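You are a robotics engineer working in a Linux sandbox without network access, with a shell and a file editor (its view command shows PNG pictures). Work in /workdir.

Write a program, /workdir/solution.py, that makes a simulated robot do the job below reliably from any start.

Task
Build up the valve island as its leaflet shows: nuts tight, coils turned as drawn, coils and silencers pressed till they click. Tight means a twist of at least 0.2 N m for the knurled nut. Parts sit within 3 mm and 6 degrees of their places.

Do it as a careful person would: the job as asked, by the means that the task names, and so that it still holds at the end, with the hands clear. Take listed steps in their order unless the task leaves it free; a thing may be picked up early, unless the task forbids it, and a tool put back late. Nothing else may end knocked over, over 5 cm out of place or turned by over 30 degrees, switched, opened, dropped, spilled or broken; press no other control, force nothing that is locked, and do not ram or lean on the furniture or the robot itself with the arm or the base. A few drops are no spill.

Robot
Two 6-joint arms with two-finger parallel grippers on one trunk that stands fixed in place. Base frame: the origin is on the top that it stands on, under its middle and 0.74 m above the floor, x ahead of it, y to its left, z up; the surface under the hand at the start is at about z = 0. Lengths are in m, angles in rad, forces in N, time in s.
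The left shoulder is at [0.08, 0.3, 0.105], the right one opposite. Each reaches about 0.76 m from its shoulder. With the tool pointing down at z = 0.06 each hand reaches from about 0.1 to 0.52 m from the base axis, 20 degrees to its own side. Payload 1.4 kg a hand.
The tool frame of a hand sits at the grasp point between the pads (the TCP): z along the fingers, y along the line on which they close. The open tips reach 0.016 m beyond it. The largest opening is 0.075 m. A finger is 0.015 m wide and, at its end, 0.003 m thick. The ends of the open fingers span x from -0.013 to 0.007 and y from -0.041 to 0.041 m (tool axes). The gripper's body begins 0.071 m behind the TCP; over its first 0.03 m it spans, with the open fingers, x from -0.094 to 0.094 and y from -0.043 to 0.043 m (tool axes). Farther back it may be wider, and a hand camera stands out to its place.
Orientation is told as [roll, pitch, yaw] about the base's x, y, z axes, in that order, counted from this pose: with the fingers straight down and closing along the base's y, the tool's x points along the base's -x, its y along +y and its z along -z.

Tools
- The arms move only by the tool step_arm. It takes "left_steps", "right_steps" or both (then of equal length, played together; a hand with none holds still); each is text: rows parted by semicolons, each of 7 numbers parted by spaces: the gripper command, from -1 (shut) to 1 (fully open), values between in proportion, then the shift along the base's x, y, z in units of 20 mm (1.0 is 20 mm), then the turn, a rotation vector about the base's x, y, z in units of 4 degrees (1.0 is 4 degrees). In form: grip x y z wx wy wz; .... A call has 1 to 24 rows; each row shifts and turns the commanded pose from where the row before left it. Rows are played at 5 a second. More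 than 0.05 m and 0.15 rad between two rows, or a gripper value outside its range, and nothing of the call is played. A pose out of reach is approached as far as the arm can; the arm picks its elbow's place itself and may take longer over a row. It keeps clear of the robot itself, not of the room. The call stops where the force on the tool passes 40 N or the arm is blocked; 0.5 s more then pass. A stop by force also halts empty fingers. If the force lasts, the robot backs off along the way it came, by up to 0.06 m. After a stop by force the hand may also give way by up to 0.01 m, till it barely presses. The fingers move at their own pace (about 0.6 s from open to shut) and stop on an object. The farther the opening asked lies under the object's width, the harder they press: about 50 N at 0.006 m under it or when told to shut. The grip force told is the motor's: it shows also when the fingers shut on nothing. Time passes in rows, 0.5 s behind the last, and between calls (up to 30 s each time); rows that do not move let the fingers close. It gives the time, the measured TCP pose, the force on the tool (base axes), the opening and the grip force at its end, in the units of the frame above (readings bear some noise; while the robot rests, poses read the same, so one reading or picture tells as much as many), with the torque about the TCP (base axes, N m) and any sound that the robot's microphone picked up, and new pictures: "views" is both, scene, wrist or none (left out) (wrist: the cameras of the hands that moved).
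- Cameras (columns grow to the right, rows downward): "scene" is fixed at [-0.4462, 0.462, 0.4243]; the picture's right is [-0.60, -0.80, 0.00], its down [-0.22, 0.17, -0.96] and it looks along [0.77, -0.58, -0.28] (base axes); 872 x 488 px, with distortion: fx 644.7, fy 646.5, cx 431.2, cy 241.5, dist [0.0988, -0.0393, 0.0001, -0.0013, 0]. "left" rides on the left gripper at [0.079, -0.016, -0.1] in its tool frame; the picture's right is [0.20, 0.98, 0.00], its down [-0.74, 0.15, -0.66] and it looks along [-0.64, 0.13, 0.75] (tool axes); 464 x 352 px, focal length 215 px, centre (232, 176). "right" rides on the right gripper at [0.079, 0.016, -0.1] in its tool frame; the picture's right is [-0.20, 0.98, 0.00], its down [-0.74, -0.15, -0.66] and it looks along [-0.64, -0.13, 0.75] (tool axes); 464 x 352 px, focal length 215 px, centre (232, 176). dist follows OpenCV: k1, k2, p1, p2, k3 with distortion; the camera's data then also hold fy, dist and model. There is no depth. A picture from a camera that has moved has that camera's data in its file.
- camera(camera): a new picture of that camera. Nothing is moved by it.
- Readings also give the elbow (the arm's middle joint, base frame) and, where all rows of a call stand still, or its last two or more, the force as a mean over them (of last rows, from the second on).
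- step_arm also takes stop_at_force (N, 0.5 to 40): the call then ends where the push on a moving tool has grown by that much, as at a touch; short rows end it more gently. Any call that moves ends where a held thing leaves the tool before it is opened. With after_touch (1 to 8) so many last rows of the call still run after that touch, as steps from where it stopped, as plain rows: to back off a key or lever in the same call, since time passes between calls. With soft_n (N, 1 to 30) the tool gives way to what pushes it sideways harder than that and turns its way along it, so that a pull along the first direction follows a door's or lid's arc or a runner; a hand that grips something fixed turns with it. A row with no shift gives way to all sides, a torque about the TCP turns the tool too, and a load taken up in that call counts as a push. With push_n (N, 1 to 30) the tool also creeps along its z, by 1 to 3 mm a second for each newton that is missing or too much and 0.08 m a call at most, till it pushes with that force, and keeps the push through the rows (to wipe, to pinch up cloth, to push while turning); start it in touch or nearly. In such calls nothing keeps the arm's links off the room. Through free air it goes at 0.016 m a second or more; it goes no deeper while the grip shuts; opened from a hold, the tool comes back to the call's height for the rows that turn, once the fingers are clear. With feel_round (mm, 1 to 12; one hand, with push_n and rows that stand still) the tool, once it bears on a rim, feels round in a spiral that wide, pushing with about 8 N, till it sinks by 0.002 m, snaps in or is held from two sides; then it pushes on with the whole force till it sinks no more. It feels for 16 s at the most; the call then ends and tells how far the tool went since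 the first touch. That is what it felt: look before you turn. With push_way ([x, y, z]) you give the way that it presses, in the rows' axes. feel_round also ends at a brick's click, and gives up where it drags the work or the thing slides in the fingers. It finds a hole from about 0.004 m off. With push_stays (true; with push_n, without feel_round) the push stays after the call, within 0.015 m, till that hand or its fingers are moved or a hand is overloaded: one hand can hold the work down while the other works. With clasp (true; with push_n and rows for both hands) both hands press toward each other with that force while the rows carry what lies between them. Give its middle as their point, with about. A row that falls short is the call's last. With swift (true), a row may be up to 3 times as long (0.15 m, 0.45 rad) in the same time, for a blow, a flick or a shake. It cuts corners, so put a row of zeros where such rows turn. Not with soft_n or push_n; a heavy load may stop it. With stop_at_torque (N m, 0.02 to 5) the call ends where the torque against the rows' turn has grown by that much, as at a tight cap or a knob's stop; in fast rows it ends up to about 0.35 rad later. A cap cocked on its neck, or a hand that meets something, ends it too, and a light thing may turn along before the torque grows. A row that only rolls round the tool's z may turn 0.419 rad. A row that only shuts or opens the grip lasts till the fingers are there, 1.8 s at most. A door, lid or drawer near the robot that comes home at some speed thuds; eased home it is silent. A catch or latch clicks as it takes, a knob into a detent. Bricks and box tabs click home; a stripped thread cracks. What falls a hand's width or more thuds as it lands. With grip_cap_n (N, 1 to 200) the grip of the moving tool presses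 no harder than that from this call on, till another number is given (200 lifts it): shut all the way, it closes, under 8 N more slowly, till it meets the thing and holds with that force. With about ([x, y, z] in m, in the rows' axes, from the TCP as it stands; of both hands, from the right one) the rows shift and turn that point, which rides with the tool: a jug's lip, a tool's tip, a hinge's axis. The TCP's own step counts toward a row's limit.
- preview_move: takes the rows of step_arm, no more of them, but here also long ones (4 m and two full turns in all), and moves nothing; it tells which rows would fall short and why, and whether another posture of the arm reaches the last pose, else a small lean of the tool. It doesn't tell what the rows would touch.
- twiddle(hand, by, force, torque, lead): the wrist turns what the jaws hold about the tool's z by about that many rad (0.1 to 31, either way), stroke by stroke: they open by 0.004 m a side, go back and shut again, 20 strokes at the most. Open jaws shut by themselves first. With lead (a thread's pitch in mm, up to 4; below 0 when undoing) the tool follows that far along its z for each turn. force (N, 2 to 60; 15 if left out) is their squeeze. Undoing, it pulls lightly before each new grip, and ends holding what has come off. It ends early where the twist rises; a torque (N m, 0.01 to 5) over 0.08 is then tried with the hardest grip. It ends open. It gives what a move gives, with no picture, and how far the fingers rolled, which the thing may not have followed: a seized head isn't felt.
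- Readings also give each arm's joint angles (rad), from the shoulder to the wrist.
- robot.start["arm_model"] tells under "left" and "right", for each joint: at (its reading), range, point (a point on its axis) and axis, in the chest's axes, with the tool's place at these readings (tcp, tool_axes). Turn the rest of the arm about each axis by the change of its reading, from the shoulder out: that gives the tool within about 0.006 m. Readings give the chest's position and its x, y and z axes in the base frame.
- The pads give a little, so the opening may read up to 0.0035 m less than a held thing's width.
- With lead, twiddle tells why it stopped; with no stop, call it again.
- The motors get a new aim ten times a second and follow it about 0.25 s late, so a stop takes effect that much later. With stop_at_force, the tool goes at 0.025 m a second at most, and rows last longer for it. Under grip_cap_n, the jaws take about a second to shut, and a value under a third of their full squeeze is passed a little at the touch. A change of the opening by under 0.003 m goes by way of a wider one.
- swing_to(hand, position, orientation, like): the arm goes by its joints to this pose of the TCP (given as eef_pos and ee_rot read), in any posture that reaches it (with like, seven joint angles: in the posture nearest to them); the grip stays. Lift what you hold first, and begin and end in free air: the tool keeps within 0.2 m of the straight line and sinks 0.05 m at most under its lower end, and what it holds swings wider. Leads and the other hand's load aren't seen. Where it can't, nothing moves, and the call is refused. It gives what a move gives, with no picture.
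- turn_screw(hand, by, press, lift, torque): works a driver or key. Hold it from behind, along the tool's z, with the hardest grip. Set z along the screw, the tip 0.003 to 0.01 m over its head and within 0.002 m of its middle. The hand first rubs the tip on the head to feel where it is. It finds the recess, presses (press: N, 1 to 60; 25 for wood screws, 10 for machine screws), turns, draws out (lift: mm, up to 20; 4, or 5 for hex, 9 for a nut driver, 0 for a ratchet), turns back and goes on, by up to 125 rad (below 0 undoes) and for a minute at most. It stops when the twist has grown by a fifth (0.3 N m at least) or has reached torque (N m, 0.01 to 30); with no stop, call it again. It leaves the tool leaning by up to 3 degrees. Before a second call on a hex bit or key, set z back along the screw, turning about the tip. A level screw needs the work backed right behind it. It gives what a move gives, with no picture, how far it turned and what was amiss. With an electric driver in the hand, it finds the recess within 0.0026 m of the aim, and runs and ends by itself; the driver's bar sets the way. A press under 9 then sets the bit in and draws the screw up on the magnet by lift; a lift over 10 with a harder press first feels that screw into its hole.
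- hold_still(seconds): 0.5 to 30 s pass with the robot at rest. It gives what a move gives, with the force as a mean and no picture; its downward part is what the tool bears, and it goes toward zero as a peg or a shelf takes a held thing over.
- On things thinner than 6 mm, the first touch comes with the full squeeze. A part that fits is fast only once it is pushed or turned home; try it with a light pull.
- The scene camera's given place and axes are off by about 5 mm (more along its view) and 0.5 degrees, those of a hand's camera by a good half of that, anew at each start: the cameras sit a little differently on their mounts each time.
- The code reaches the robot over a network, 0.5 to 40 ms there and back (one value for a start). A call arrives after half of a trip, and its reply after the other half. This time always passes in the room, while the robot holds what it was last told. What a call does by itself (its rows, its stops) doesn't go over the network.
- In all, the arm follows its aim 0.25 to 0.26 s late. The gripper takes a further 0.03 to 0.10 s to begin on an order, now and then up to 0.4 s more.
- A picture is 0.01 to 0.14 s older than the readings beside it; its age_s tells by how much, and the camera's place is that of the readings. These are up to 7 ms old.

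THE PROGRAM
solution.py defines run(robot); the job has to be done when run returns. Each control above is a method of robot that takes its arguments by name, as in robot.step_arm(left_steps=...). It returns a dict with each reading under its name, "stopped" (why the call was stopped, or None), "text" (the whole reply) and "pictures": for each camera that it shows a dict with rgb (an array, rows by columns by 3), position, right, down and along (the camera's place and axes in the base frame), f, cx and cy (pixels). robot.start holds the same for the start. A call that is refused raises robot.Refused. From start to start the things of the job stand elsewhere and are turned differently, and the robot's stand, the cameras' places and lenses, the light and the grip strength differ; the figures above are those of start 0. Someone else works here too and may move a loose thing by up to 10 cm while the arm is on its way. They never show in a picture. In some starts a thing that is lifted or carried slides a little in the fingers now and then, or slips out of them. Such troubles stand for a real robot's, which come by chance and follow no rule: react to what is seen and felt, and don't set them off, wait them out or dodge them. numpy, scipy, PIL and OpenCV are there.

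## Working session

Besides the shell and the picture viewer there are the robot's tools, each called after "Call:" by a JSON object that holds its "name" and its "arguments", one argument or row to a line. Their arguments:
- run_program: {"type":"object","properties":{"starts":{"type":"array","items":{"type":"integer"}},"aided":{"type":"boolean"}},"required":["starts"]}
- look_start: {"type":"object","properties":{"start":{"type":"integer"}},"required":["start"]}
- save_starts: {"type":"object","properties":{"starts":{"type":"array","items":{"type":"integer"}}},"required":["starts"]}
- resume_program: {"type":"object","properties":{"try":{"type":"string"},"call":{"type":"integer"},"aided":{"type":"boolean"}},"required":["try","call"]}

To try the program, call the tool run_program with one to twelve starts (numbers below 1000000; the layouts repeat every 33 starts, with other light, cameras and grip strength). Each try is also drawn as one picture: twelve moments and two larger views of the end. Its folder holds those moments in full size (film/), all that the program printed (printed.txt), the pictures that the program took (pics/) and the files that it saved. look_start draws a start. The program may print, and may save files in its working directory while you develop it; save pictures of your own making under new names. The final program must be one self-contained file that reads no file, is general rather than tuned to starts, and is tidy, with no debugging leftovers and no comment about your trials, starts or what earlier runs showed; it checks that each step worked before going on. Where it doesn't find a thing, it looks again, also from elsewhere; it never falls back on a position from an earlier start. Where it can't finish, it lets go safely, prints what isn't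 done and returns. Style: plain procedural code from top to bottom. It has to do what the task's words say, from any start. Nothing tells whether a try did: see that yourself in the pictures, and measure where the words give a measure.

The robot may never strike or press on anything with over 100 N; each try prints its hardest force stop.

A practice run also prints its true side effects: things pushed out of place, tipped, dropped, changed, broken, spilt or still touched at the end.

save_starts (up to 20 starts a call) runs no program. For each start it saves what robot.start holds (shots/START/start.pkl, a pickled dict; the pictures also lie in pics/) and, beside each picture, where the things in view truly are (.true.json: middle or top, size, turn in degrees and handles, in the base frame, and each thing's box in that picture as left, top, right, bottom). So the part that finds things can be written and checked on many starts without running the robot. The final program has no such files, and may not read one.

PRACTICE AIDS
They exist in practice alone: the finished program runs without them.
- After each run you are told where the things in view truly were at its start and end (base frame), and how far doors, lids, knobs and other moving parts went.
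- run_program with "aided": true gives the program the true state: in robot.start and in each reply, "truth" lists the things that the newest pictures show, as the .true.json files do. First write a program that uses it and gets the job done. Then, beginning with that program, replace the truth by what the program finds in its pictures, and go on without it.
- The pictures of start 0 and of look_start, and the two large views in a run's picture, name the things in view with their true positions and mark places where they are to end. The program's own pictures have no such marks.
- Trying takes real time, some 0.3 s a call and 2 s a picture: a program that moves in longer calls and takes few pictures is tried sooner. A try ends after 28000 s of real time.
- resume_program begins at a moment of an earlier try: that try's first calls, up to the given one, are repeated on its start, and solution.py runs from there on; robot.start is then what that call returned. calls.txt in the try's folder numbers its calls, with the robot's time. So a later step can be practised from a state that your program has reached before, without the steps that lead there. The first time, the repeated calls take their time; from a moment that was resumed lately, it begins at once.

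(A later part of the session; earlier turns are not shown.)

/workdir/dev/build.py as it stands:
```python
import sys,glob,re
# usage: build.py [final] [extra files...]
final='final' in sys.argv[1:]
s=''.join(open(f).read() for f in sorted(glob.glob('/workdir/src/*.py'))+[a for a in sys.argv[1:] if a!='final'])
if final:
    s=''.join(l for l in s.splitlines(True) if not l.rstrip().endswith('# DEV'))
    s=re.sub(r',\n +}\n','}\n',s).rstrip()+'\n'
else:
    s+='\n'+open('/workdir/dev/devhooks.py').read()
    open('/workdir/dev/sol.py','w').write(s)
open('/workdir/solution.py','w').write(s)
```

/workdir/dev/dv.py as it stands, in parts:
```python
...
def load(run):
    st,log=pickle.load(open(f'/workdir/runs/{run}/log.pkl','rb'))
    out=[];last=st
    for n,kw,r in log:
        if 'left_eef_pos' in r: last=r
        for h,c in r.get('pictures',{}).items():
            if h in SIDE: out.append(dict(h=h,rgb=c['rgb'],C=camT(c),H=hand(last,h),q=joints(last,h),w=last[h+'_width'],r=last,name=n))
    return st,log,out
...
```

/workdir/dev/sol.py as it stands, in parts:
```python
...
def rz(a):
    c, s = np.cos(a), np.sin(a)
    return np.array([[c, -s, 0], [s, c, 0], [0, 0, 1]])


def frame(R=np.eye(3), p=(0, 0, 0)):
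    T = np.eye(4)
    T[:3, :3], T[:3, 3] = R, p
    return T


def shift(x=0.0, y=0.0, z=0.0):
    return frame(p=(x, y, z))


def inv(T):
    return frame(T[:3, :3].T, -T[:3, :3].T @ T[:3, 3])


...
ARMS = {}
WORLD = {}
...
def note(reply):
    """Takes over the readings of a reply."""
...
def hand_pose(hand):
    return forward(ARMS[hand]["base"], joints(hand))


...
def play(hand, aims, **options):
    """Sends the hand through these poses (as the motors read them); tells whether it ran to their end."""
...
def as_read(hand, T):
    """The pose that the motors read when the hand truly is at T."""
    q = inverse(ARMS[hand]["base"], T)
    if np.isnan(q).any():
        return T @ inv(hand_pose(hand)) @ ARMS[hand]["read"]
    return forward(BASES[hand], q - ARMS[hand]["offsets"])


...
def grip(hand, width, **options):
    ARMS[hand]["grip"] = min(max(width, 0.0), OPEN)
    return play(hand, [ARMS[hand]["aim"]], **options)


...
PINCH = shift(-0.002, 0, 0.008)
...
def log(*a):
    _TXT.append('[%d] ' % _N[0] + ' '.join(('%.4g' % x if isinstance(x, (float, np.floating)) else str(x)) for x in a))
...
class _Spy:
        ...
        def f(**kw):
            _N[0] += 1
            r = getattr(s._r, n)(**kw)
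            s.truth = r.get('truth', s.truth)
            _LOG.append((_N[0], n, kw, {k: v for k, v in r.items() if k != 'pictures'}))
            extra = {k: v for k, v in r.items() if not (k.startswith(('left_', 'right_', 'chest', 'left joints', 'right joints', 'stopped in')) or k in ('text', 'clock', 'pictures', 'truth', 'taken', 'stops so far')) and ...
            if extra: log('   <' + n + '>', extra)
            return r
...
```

```bash
cd /workdir; for s in 0 1 2 3 9; do echo "== $s"; grep -E "stroke|TWIST|OFF SEAT nut" runs/014_start$s/log.txt | python3 -c "
import sys,re
o=''
for l in sys.stdin:
    a=[[float(x) for x in m.split()] for m in re.findall(r'\[([-\d. ]+)\]',l)[1:]]
    if 'strokes' in l: o+='\n'+' '.join(l.split()[2:])+': '
    elif 'TWIST' in l: o+='T%.2f(F %.0f %.0f %.0f) '%(a[0][2],*a[1])
    elif 'OFF' in l: o+='z%.1f '%a[0][2]
    else: o+=('S' if 'True' in l else '')+'%.2f '%a[0][2]
print(o)"; done; grep -B12 -A3 SLIPPED runs/014_start{7,2}/log.txt | cut -c16-210
```

```text
== 0

right 2.461 -0.8388 0.06123 0: z7.1 0.05 0.06 0.05 0.07 0.06 0.07 0.04 0.06 0.08 0.03 0.05 S-0.03 T0.60(F 2 4 2) z-0.3 
right 2.339 -0.9615 0.03852 0: z7.2 0.10 0.06 0.03 0.08 0.03 0.09 0.06 0.08 0.04 0.06 0.08 S-0.11 T0.47(F -2 0 -1) z-0.3 
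right 2.185 -1.115 -0.01498 0: z7.3 0.05 0.05 0.06 0.05 0.06 0.08 0.09 0.07 0.09 0.07 0.06 S-0.04 T0.45(F 1 3 0) z-0.5 
== 1

left 1.346 -1.954 -0.05442 0: z7.1 0.04 0.07 0.06 0.06 0.07 0.00 0.05 0.02 0.03 0.09 0.05 S-0.08 T0.35(F -2 1 -2) z-0.2 
left 1.152 -2.148 -0.04759 0: z7.2 0.07 0.03 0.05 0.07 0.06 0.03 0.03 0.05 0.05 0.04 0.09 S-0.05 T0.41(F -0 1 -0) z-0.4 
left 0.9925 -2.308 -0.007533 0: z6.8 0.01 0.05 0.03 0.02 0.02 0.09 0.05 0.08 0.04 0.03 0.05 S0.25 T0.20(F 0 0 1) S-0.04 T0.19(F -1 -0 0) S-0.11 T0.28(F -2 2 0) 0.16 S-0.13 T0.27(F -2 2 3) S-0.14 T0.37(F -1 2 0) z-0.3 
== 2

left 1.762 -1.538 0.06178 0: z7.2 0.08 0.06 0.04 0.06 0.06 0.02 0.02 0.03 0.01 0.07 0.03 0.10 S-0.11 T0.30(F -3 2 -0) S-0.14 T0.34(F 2 1 6) z0.1 
left 1.53 -1.77 0.03037 0: z7.5 0.02 0.04 0.04 0.04 0.06 0.01 0.09 0.05 0.04 0.02 0.03 0.14 S-0.04 T0.23(F -1 -0 1) S-0.15 T0.40(F -2 2 1) z-0.3 
left 1.311 -1.989 0.01096 0: z6.9 0.06 0.07 0.05 0.02 0.08 0.09 0.05 0.05 0.07 0.07 0.05 S-0.05 T0.26(F -0 2 -0) S-0.13 T0.43(F 2 3 3) z-0.3 
== 3

left 1.336 -1.964 -0.06424 0: z6.9 0.06 0.00 0.07 0.09 0.02 0.03 0.03 0.05 0.04 0.02 0.05 S-0.08 T0.41(F -0 2 -0) z-0.6 
left 1.143 -2.157 -0.05678 0: z7.0 0.06 0.04 0.03 0.07 0.04 0.02 0.07 0.06 0.06 0.04 0.04 S-0.05 T0.35(F 2 -1 0) z-0.6 
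left 0.9843 -2.316 -0.01569 0: z7.1 0.06 0.00 0.03 0.02 0.02 0.03 0.04 0.08 0.04 0.09 0.03 S-0.08 T0.38(F -2 1 -1) z-0.4 
== 9

left 0.7523 -2.548 -0.04767 0: z7.0 0.07 0.06 0.02 0.04 0.06 0.04 0.07 0.07 0.05 0.02 0.06 S-0.04 T0.31(F -1 2 -1) S-0.14 T0.34(F -1 2 -0) z-0.5 
right 2.561 -0.7395 -0.0395 0: z7.1 0.02 0.06 0.05 0.01 0.05 0.04 0.06 0.07 0.06 0.07 0.03 S-0.10 T0.37(F -2 -3 0) z-0.5 
/log.txt-[113]   again valve [-1.6  3.3  1.6  0.1 -0.4 -0.3] sure 0.9387 like 0.9207 seen 1
/log.txt-[114]    <preview_move> {'every row is in reach': ''}
/log.txt-[115] play left 5 {'stop_at_force': 25} lag [ 0.2 -0.1  1.3 -0.1  0.1  0.4] F [0.5 0.6 1.3] T [-0.03  0.   -0.01] w 0.0459 0.1
/log.txt-[116]   again valve [ 0.9  0.4 -0.1  0.4 -0.6  0.4] sure 0.9713 like 0.938 seen 1
/log.txt-[117]    <preview_move> {'every row is in reach': ''}
/log.txt-[118] play left 4 {'stop_at_force': 25} lag [ 0.2  0.1 -0.1 -0.1 -0.1 -0.1] F [-1.2 -0.1  0.8] T [ 0.   -0.02  0.01] w 0.0459 0.2
/log.txt-[119]   again valve [-0.  -0.3 -0.1  0.2 -0.4 -0.2] sure 0.9446 like 0.9072 seen 1
/log.txt-[120] play left 1 {'grip_cap_n': 200} lag [ 0.  -0.1 -0.4 -0.3 -0.  -0.1] F [-0.2 -0.6 -0.6] T [-0.01  0.01 -0.01] w 0.0277 50.6
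/log.txt-[121] play left 4 {} lag [-0.  -0.7 -1.2 -0.  -0.  -0.1] F [ 0.1 -0.6 -3.1] T [ 0.01  0.   -0.02] w 0.0277 50.8
/log.txt-[122] play left 3 {} lag [ 0.6 -0.5  0.1 -0.  -0.  -0. ] F [ 0.4 -0.1 -3.6] T [-0.01 -0.01 -0.03] w 0.0277 51.7
/log.txt-[123]    <step_arm> {'stopped': 'stopped in row 24 (left hand): the held thing left the tool; the commanded pose is now the measured one', 'heard': 'thud'}
/log.txt-[123] play left 24 {} lag [ 1.   5.8  0.9  0.1 -0.1  2.8] F [0.6 0.1 0.4] T [-0.01  0.    0.03] w 0 38.8
/log.txt:[123]   SLIPPED [199.09 392.52 125.16]
/log.txt-[124] play left 1 {} lag [ 0.1 -0.2 -0.   0.1 -0.  -0. ] F [0.5 0.4 0.1] T [0.   0.   0.01] w 0.0455 0.1
/log.txt-[124]   PUT FAILED
/log.txt-[125] play left 6 {} lag [ 0.6  1.2 -0.5  0.3  0.3 -0.2] F [-1.8 -0.8 -2.1] T [0.03 0.01 0.02] w 0.0746 0.1

/log.txt-[877]    <step_arm> {'stopped': "stopped in row 4 (left hand): the force on the tool changed by as much as was asked; the commanded pose now lies on the row's line, as far along as the t
/log.txt-[877] play left 4 {'stop_at_force': 14} lag [-2.7 -0.7  7.3  0.6  1.   0.6] F [-2.   0.6  2.5] T [-0.02 -0.04 -0.01] w 0.0145 54.1
/log.txt-[878] play left 6 {'push_n': 18, 'push_way': [0, 0, -1]} lag [-0.1 -0.4 -1.5  0.1  0.3  0. ] F [-1.8 -3.5 18.3] T [-0.06  0.1  -0.01] w 0.0145 53.7
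/log.txt-[878]   pushed 5.988  [-1.8 -3.5 18.3]
/log.txt-[879] play left 2 {} lag [ 1.2  0.3 -5.5 -0.4 -0.5  0.2] F [ 0.3  0.2 -1.2] T [ 0.04 -0.03  0.  ] w 0.0145 54.3
/log.txt-[880] play left 2 {} lag [ 2.4  0.7 -2.  -0.2 -0.5  0.1] F [-1.3  1.8 -1.7] T [-0.07 -0.06  0.01] w 0.0145 54.4
/log.txt-[881] play left 2 {} lag [-0.  -0.8  0.7  0.1 -0.3 -0.1] F [-2.2  1.  -0.7] T [ 0.01 -0.03  0.03] w 0.0042 0.1
/log.txt-[882]    <step_arm> {'stopped': 'stopped in row 3 (left hand): the held thing left the tool; the commanded pose is now the measured one'}
/log.txt-[882] play left 4 {} lag [-0.5 -0.7  4.4  0.2 -0.1 -0. ] F [-0.1 -0.4 -0.5] T [ 0.03 -0.03  0.03] w 0 41.1
/log.txt-[883]   held [-0.1 -0.2 -0.3 -0.   0.6 -0. ] 0.1905 12
/log.txt-[884] play left 1 {} lag [ 0.1  0.  -0.   0.1 -0.1 -0.1] F [0.  0.  0.1] T [0.   0.02 0.01] w 0 41.1
/log.txt-[885] play left 1 {} lag [-0.1  0.2 -1.2  0.1 -0.1 -0.1] F [-0.7  0.9 -1.4] T [-0.04 -0.02  0.01] w 0 41.5
/log.txt:[885]   SLIPPED [291.94 190.13  98.68]
/log.txt-[886] play left 1 {} lag [ 0.1  0.4  0.   0.  -0.  -0. ] F [-0.1 -0.3 -0.2] T [-0.02 -0.05  0.01] w 0.034 0
/log.txt-[886]   PUT FAILED
/log.txt-[887] play left 4 {} lag [ 0.2  0.3 -1.  -0.1  0.   0.2] F [ 2.2 -0.9  1.8] T [-0.02  0.03  0.01] w 0.075 0
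```

```bash
cd /workdir/dev && python3 - <<'E'
import pickle,collections
for s in (0,1,2,3):
    st,L,A,W,S=pickle.load(open(f'/workdir/runs/014_start{s}/log.pkl','rb'))
    D=collections.defaultdict(list)
    for n,name,kw,r in L:
        for t in r.get('truth') or []:
            if t['name']=='knurled nut' and .066<t['centre'][2]<.0695 and abs(t['centre'][0]-W['manifold'][0,3]+.014)<.004:
                k=round(t['centre'][1],2)
                if not D[k] or D[k][-1][1]!=t['yaw']: D[k].append((n,t['yaw'],t['centre'][2]))
    print(s,dict(D),L[-1][3].get('clock'),sorted(S))
E
grep -n "TWIST" -B8 ../runs/014_start1/log.txt | head -30 | cut -c1-200
```

```text
0 {-0.07: [(376, 121.0, 0.069), (380, -67.0, 0.068), (384, -171.0, 0.068), (388, 175.0, 0.068)], -0.12: [(479, 87.0, 0.069), (483, -101.0, 0.068), (487, 156.0, 0.068), (491, 143.0, 0.068)], -0.17: [(573, -177.0, 0.069), (578, -5.0, 0.068), (583, -112.0, 0.068), (587, -126.0, 0.068)]} 1269.5 [98, 142, 164, 195, 225, 247, 275, 290, 305, 398, 415, 498, 594, 614, 638, 662, 686]
1 {0.23: [(305, -26.0, 0.069), (306, -25.0, 0.069), (309, 147.0, 0.068), (313, 43.0, 0.068), (317, 34.0, 0.068)], 0.18: [(405, -103.0, 0.069), (409, 69.0, 0.068), (413, -37.0, 0.068), (417, -44.0, 0.068)], 0.13: [(516, 175.0, 0.069), (520, -13.0, 0.068), (524, -116.0, 0.068), (528, -121.0, 0.068), (536, -123.0, 0.068), (544, -124.0, 0.068), (548, -125.0, 0.068), (557, -126.0, 0.068)]} 1347.1 [104, 128, 148, 179, 238, 341, 441, 573, 612, 638, 671, 698, 731]
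2 {0.33: [(368, 103.0, 0.069), (372, -85.0, 0.069), (376, 87.0, 0.068), (380, 79.0, 0.068), (384, 71.0, 0.068), (392, 70.0, 0.068)], 0.28: [(554, 48.0, 0.069), (558, -132.0, 0.068), (559, -139.0, 0.068), (563, 113.0, 0.068), (567, 114.0, 0.068), (571, 106.0, 0.068), (579, 104.0, 0.068)], 0.23: [(718, 30.0, 0.069), (722, -150.0, 0.068), (723, -158.0, 0.068), (727, 79.0, 0.068), (731, 71.0, 0.068), (739, 69.0, 0.068)]} 1511.9 [107, 131, 159, 201, 249, 298, 410, 434, 461, 486, 596, 650, 748, 771, 801, 825, 853, 890, 911, 922, 940, 950, 967]
3 {0.23: [(370, -71.0, 0.069), (374, 103.0, 0.068), (379, -3.0, 0.068), (383, -12.0, 0.068)], 0.18: [(527, 53.0, 0.069), (532, -134.0, 0.068), (537, 118.0, 0.068), (541, 110.0, 0.068)], 0.13: [(642, 142.0, 0.069), (646, -47.0, 0.068), (650, -152.0, 0.068), (654, -161.0, 0.068)]} 1731.5 [100, 131, 158, 189, 208, 226, 244, 262, 281, 300, 392, 413, 449, 551, 569, 663, 689, 721, 749, 777, 841, 901]
342-[312] play left 1 {'grip_cap_n': 30} lag [-0.1  1.4  0.4  0.3  0.  -0.3] F [-2.5 -0.3  0.1] T [ 0.03 -0.1  -0.03] w 0.0252 28.2
343-[313]    <step_arm> {'stopped': 'stopped in row 15 (left hand): the torque grew by the amount asked; the commanded pose is now the measured one'}
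344-[313] play left 24 {'stop_at_torque': 0.2} lag [ 1.6 -6.6 -0.2 -0.9 -0.  80.3] F [-0.4  0.3 -0.6] T [ 0.03  0.03 -0.08] w 0.0249 27.1
345-[313]   stroke True 0 -0.5519 [ 0.03  0.03 -0.08] [-0.4  0.3 -0.6]
346-[314] play left 1 {} lag [ 0.3 -0.1 -0.1  0.   0.   0.5] F [-1.3  0.6 -0.4] T [-0.02  0.01  0.  ] w 0.036 0
347-[315] play left 6 {} lag [-0.1  0.3 -0.9  0.1  0.2  0.7] F [-3.2 -0.2 -1. ] T [ 0.02 -0.03 -0.04] w 0.036 0
348-[316] play left 1 {'grip_cap_n': 45} lag [-0.1  0.  -0.7  0.2  0.1  0.7] F [-0.3  0.4  0.2] T [-0.03 -0.08  0.  ] w 0.0249 40.7
349-[317] play left 9 {} lag [ 1.1 -1.  -0.6  0.2 -0.1  3.3] F [-2.2  0.7 -1.9] T [ 0.05 -0.07  0.35] w 0.0246 40
350:[317]   TWIST [ 0.05 -0.07  0.35] [-2.2  0.7 -1.9] 0.0246
--
464-[412] play left 1 {'grip_cap_n': 30} lag [-2.6  0.8  1.1 -0.3  0.1  0.1] F [ 2.5 -1.1  0.9] T [ 0.05  0.22 -0.01] w 0.0252 28.6
465-[413]    <step_arm> {'stopped': 'stopped in row 17 (left hand): the torque grew by the amount asked; the commanded pose is now the measured one'}
466-[413] play left 24 {'stop_at_torque': 0.2} lag [-0.  -7.5  1.7 -0.8  0.8 65.4] F [-0.2  1.6 -1.1] T [-0.06  0.14 -0.05] w 0.0252 27.9
467-[413]   stroke True 0 -1.006 [-0.06  0.14 -0.05] [-0.2  1.6 -1.1]
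468-[414] play left 1 {} lag [ 0.4 -0.4 -0.3 -0.  -0.2  0.5] F [-1.3  1.1 -0.4] T [0.02 0.   0.01] w 0.036 0.1
469-[415] play left 9 {} lag [ 0.4 -1.6 -0.3 -0.1 -0.1  0.4] F [ 1.9 -0.5  0.1] T [ 0.01  0.01 -0.03] w 0.036 0
470-[416] play left 1 {'grip_cap_n': 45} lag [ 0.1  0.  -0.6  0.2 -0.2  0.4] F [ 1.8 -1.7  0.2] T [ 0.2   0.12 -0.01] w 0.0249 41.4
471-[417] play left 9 {} lag [ 1.  -1.7 -0.6  0.4 -0.7  2.9] F [-0.3  1.2 -0.2] T [-0.1  -0.1   0.41] w 0.0249 41.9
472:[417]   TWIST [-0.1  -0.1   0.41] [-0.3  1.2 -0.2] 0.0249
--
605-[522] play left 24 {'stop_at_torque': 0.6} lag [-0.4  0.1  0.2  0.2 -0.1 -0.3] F [ 2.4 -1.5  0.3] T [-0.01  0.   -0.03] w 0.036 0.1
606-[523] play left 1 {'grip_cap_n': 30} lag [-0.3  0.6  0.7  0.1  0.  -0.3] F [-3.4  0.9  0.1] T [-0.06 -0.14  0.04] w 0.0249 28.3
607-[524] play left 24 {'stop_at_torque': 0.2} lag [ 2.8 -0.1  1.2  0.2 -0.8  1.3] F [ 0.6 -2.2  3.6] T [-0.08 -0.03  0.25] w 0.0249 27.3
608-[524]   stroke True 0 -2.285 [-0.08 -0.03  0.25] [ 0.6 -2.2  3.6]
609-[525] play left 1 {} lag [ 0.7 -0.2  0.9  0.  -0.5 -0.1] F [-1.9  2.5 -0.6] T [-0.07 -0.02  0.04] w 0.036 0
610-[526] play left 18 {} lag [-0.8  0.5  0.9  0.   0.1 -0.6] F [-2.4  1.  -1.6] T [-0.03 -0.03 -0.04] w 0.036 0.1
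611-[527] play left 1 {'grip_cap_n': 45} lag [-0.6  0.2  0.9 -0.2  0.1 -0.6] F [ 1.2 -2.6  0.5] T [ 0.19  0.02 -0.06] w 0.0249 40.8
612-[528] play left 9 {} lag [ 0.8 -1.2  1.1 -0.3 -0.1  1.5] F [0.  0.4 1. ] T [0.03 0.   0.2 ] w 0.0249 39.9
613:[528]   TWIST [0.03 0.   0.2 ] [0.  0.4 1. ] 0.0249
--
```

```bash
cd /workdir && cat > dev/exp10.py <<'E'

def run(robot):
    import pickle
    A,W=pickle.loads(pickle.load(open('/workdir/runs/014_start1/log.pkl','rb'))[4][441])
    ARMS.update(A);WORLD.update(W);WORLD['robot']=robot;WORLD['views']=[]
    note(robot.start);h='left';arm=ARMS[h];arm['aim']=arm['read'];arm['grip']=0
    P=arm['read']@inv(PINCH)
    def yaw(): return [t['yaw'] for t in robot.truth if t['name']=='knurled nut' and abs(t['centre'][1]-.13)<.01]
    T0=hand_pose(h);c=shift(*(T0@inv(PINCH))[:3,3])
    at=lambda a:as_read(h,c@frame(rz(a))@inv(c)@T0)
    play(h,[at(a) for a in np.linspace(0,-2.6,20)[1:]])
    grip(h,0.036);grip(h,0,grip_cap_n=200)
    for a in np.arange(-2.6,-3.55,-0.05):
        play(h,[at(a)]);log('CW',a,yaw(),arm['torque'][2])
    grip(h,0.036);play(h,[at(a) for a in np.linspace(-3.5,-2,12)]);grip(h,0)
    for a in np.arange(-2,-2.5,-0.05):
        play(h,[at(a)]);log('CW2',a,yaw(),arm['torque'][2])
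    grip(h,0.036);play(h,[at(-2.5)]);grip(h,0)
    for a in np.arange(-2.5,-2.2,0.02):
        play(h,[at(a)]);log('CCW',a,yaw(),arm['torque'][2])
E
python3 dev/build.py dev/exp10.py
```

```text
(no output)
```

Call:
{"name": "resume_program", "arguments": {
  "try": "014_start1",
  "call": 523,
  "aided": true
}}

```text
start 1: the program ran to its end; ended at 1012 s after 53 calls; force stops 0; side effects: air nut is still touched; picture: runs/017_start1/film.png
truly, at the start (base frame, m): yellow valve middle [0.266, 0.568, 0.026], turned 150.0 degrees; red valve middle [0.419, 0.245, 0.026], turned 163.0 degrees; knurled nut middle [0.387, 0.097, 0.008], turned 16.0 degrees; solenoid coil middle [0.169, -0.004, 0.013], turned -46.0 degrees; knurled nut middle [0.187, 0.233, 0.008], turned -105.0 degrees; solenoid coil middle [0.365, -0.003, 0.013], turned 61.0 degrees; knurled nut middle [0.091, 0.0, 0.008], turned -102.0 degrees; solenoid coil middle [0.175, -0.223, 0.013], turned 133.0 degrees; silencer middle [0.178, 0.432, 0.022], turned 28.0 degrees; silencer middle [0.427, 0.423, 0.022], turned 113.0 degrees; silencer stand middle [0.365, 0.405, 0.009], turned -90.0 degrees; leaflet middle [0.578, 0.142, 0.133], turned -89.0 degrees; notebook middle [0.64, 0.65, 0.007], turned -82.0 degrees
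truly, at the end (base frame, m): yellow valve middle [0.29, 0.18, 0.058], turned -90.0 degrees; red valve middle [0.29, 0.13, 0.058], turned -90.0 degrees; knurled nut middle [0.276, 0.18, 0.068], turned -44.0 degrees; solenoid coil middle [0.169, -0.004, 0.013], turned -46.0 degrees; solenoid coil middle [0.365, -0.003, 0.013], turned 61.0 degrees; solenoid coil middle [0.175, -0.223, 0.013], turned 133.0 degrees; silencer middle [0.178, 0.432, 0.022], turned 28.0 degrees; silencer middle [0.427, 0.423, 0.022], turned 113.0 degrees; leaflet middle [0.578, 0.142, 0.133], turned -89.0 degrees; silencer stand middle [0.365, 0.405, 0.009], turned -90.0 degrees
```

```bash
cd /workdir && grep -E "CW|<|Err" runs/017_start1/log.txt | cut -c1-200
```

```text
[4] CW -2.6 [-116.0] 0.02
[5] CW -2.65 [-116.0] 0.31
[6] CW -2.7 [-118.0] 0.31
[7] CW -2.75 [-119.0] 0.31
[8] CW -2.8 [-121.0] 0.41
[9] CW -2.85 [-123.0] 0.32
[10] CW -2.9 [-125.0] 0.41
[11] CW -2.95 [-126.0] 0.53
[12] CW -3 [-128.0] 0.47
[13] CW -3.05 [-130.0] 0.59
[14] CW -3.1 [-130.0] 0.45
[15] CW -3.15 [-130.0] 0.37
[16] CW -3.2 [-130.0] 0.38
[17] CW -3.25 [-130.0] 0.42
[18] CW -3.3 [-131.0] 0.51
[19] CW -3.35 [-131.0] 0.58
[20] CW -3.4 [-132.0] 0.43
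[21] CW -3.45 [-132.0] 0.37
[22] CW -3.5 [-132.0] 0.41
[26] CW2 -2 [-132.0] 0.03
[27] CW2 -2.05 [-132.0] 0.28
[28] CW2 -2.1 [-132.0] 0.48
[29] CW2 -2.15 [-132.0] 0.42
[30] CW2 -2.2 [-133.0] 0.52
[31] CW2 -2.25 [-133.0] 0.48
[32] CW2 -2.3 [-133.0] 0.54
[33] CW2 -2.35 [-133.0] 0.55
[34] CW2 -2.4 [-134.0] 0.4
[35] CW2 -2.45 [-134.0] 0.28
[39] CCW -2.5 [-134.0] -0.01
[40] CCW -2.48 [-134.0] -0.1
[41] CCW -2.46 [-134.0] -0.16
[42] CCW -2.44 [-133.0] -0.36
[43] CCW -2.42 [-133.0] -0.42
[44] CCW -2.4 [-133.0] -0.36
[45] CCW -2.38 [-133.0] -0.35
[46] CCW -2.36 [-133.0] -0.36
[47] CCW -2.34 [-132.0] -0.37
[48] CCW -2.32 [-132.0] -0.44
[49] CCW -2.3 [-132.0] -0.41
[50] CCW -2.28 [-132.0] -0.4
[51] CCW -2.26 [-131.0] -0.45
[52] CCW -2.24 [-130.0] -0.42
[53] CCW -2.22 [-129.0] -0.36
```

```bash
cd /workdir; grep -h "OFF SEAT" runs/014_start*/log.txt | sed 's/^\[[0-9]*\] *OFF SEAT//' | tr -d '[]' | python3 -c "
import sys,numpy as np,collections
np.set_printoptions(precision=2,suppress=True,linewidth=200)
D=collections.defaultdict(list)
for l in sys.stdin:
    k,*v=l.split();v=list(map(float,v));D[k+('hi' if v[2]>5 else '')].append(v)
for k,v in D.items():
    v=np.array(v);print(k,len(v),'\n min',v.min(0),'\n max',v.max(0))
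"; grep -hE "lowered|pushed|MOVE.*last True" runs/014_start{0,1,2}/log.txt | awk '/MOVE/{printf "\n%s ",$3} /lowered/{printf "L%.1f%s ",$3,$4} /pushed/{printf "P%.1f%s ",$3,substr($4,1,4)}' | sort | tr '\n' '|'; grep -h "  down" runs/014_start*/log.txt | cut -c1-100
```

```text
valve 15 
 min [ -0.    -0.3   -0.5   -0.3   -0.2   -0.5    0.83 186.  ] 
 max [  0.2    0.5    0.4    0.7    0.3    0.6    0.99 206.  ]
nuthi 14 
 min [-0.1  -0.1   6.8  -0.4  -0.4  -0.    0.75 76.  ] 
 max [ 0.    0.1   7.5   0.2   0.4  -0.    0.95 98.  ]
nut 14 
 min [-0.1  -0.1  -0.6  -0.4  -0.2   0.    0.68 67.  ] 
 max [ 0.    0.1   0.1   0.2   0.5   0.    0.91 92.  ]
coil 12 
 min [ -0.1   -0.6   -0.7   -0.3   -0.3   -0.3    0.85 131.  ] 
 max [  0.1    0.4    1.1    1.     0.2    1.     0.98 143.  ]
silencer 7 
 min [ 0.   -0.1  -0.5  -0.5  -0.1  -0.    0.62 64.  ] 
 max [ 0.1   0.1   3.8   0.5   0.3  -0.    0.83 83.  ]
silencerhi 1 
 min [ 0.4  -0.1   8.1   0.7   2.3  -0.    0.44 57.  ] 
 max [ 0.4  -0.1   8.1   0.7   2.3  -0.    0.44 57.  ]
|coil L-0.1 P-2.0snap |coil L-0.2snap P-3.9snap |coil L-0.3snap P-1.0snap |coil L0.3 P-2.7snap |coil L0.5 P-2.8snap |coil L0.7 P-1.5snap |coil L1.2 P-2.0snap |coil L1.3 P-2.1snap |coil L1.7 P-2.3snap |nut |nut |nut |nut |nut |nut |nut |nut |nut |nut L-0.0 P-0.1[ |nut L-0.1 P-0.1[1.7 |nut L-0.3 P-0.3[3.1 |nut L0.2 P-0.9[ |nut L0.2 P0.1[2.1 |nut L0.4 P0.1[2. |nut L0.4 P0.2[ |nut L0.5 P0.4[ |nut L0.6 P0.4[ |silencer |silencer |silencer L0.0 P-1.3snap |silencer L0.5snap P-0.5snap |silencer L0.6snap P-0.3snap |silencer L1.0 P-2.1snap |silencer L5.1 P-9.7snap |silencer L7.5 P6.0[-1. |silencer L8.5 P7.1[-4. L8.4 P7.5[-3. L-1.2 P-4.0snap |valve L-0.2 P-0.4[ |valve L-0.3 P-1.3[ |valve L0.1 P-0.5[2.3 |valve L0.3 P-0.7[2.5 |valve L0.4 P0.0[1.5 |valve L0.7 P-1.1[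 |valve L0.9 P-0.9[ |valve L1.4 P-1.2[2.4 |valve L2.1 P-1.4[ |[113]   down [-0.2  0.8 -0.1 -0.1 -0.4 -0.2] [ 0.6 -1.7  3.2]
[160]   down [-0.7  0.4 -0.8 -0.2  0.7 -0.1] [0.8 1.5 4.4]
[244]   down [-1.1 -0.2 -0.1  0.2  0.3 -0.3] [1.9 1.7 3.1]
[144]   down [ 2.2  0.7  0.6 -0.2 -0.2 -0.1] [-0.1  1.9  5.3]
[629]   down [ 0.4 -1.3 -1.7 -0.2  0.1 -0.1] [1.4 1.6 3.7]
[908]   down [ 0.4 -0.7 -0.9 -0.3 -0.1 -0.2] [-1.9 -0.8  5.3]
[937]   down [-1.1  0.8 -3.2 -0.2  0.1 -0.1] [0.6 2.3 7. ]
[964]   down [-0.   0.6 -4.3 -0.1 -0.1 -0.3] [0.  0.4 5.4]
[838]   down [-0.7 -0.4 -3.3 -0.3  0.1  0.3] [-0.1 -0.6  4.5]
[898]   down [ 0.4  1.2 -4.6 -0.2  0.3  0. ] [ 2.8 -0.6  5.4]
[242]   down [0.  0.5 0.1 0.4 0.1 0. ] [ 0.7 -0.1  4.9]
[286]   down [ 1.5  0.4  2.4  0.1 -0.4  0.1] [-0.4  2.   4. ]
[146]   down [ 1.6  0.  -0.3  0.1  0.  -0.1] [-0.5 -1.1  0.2]
```

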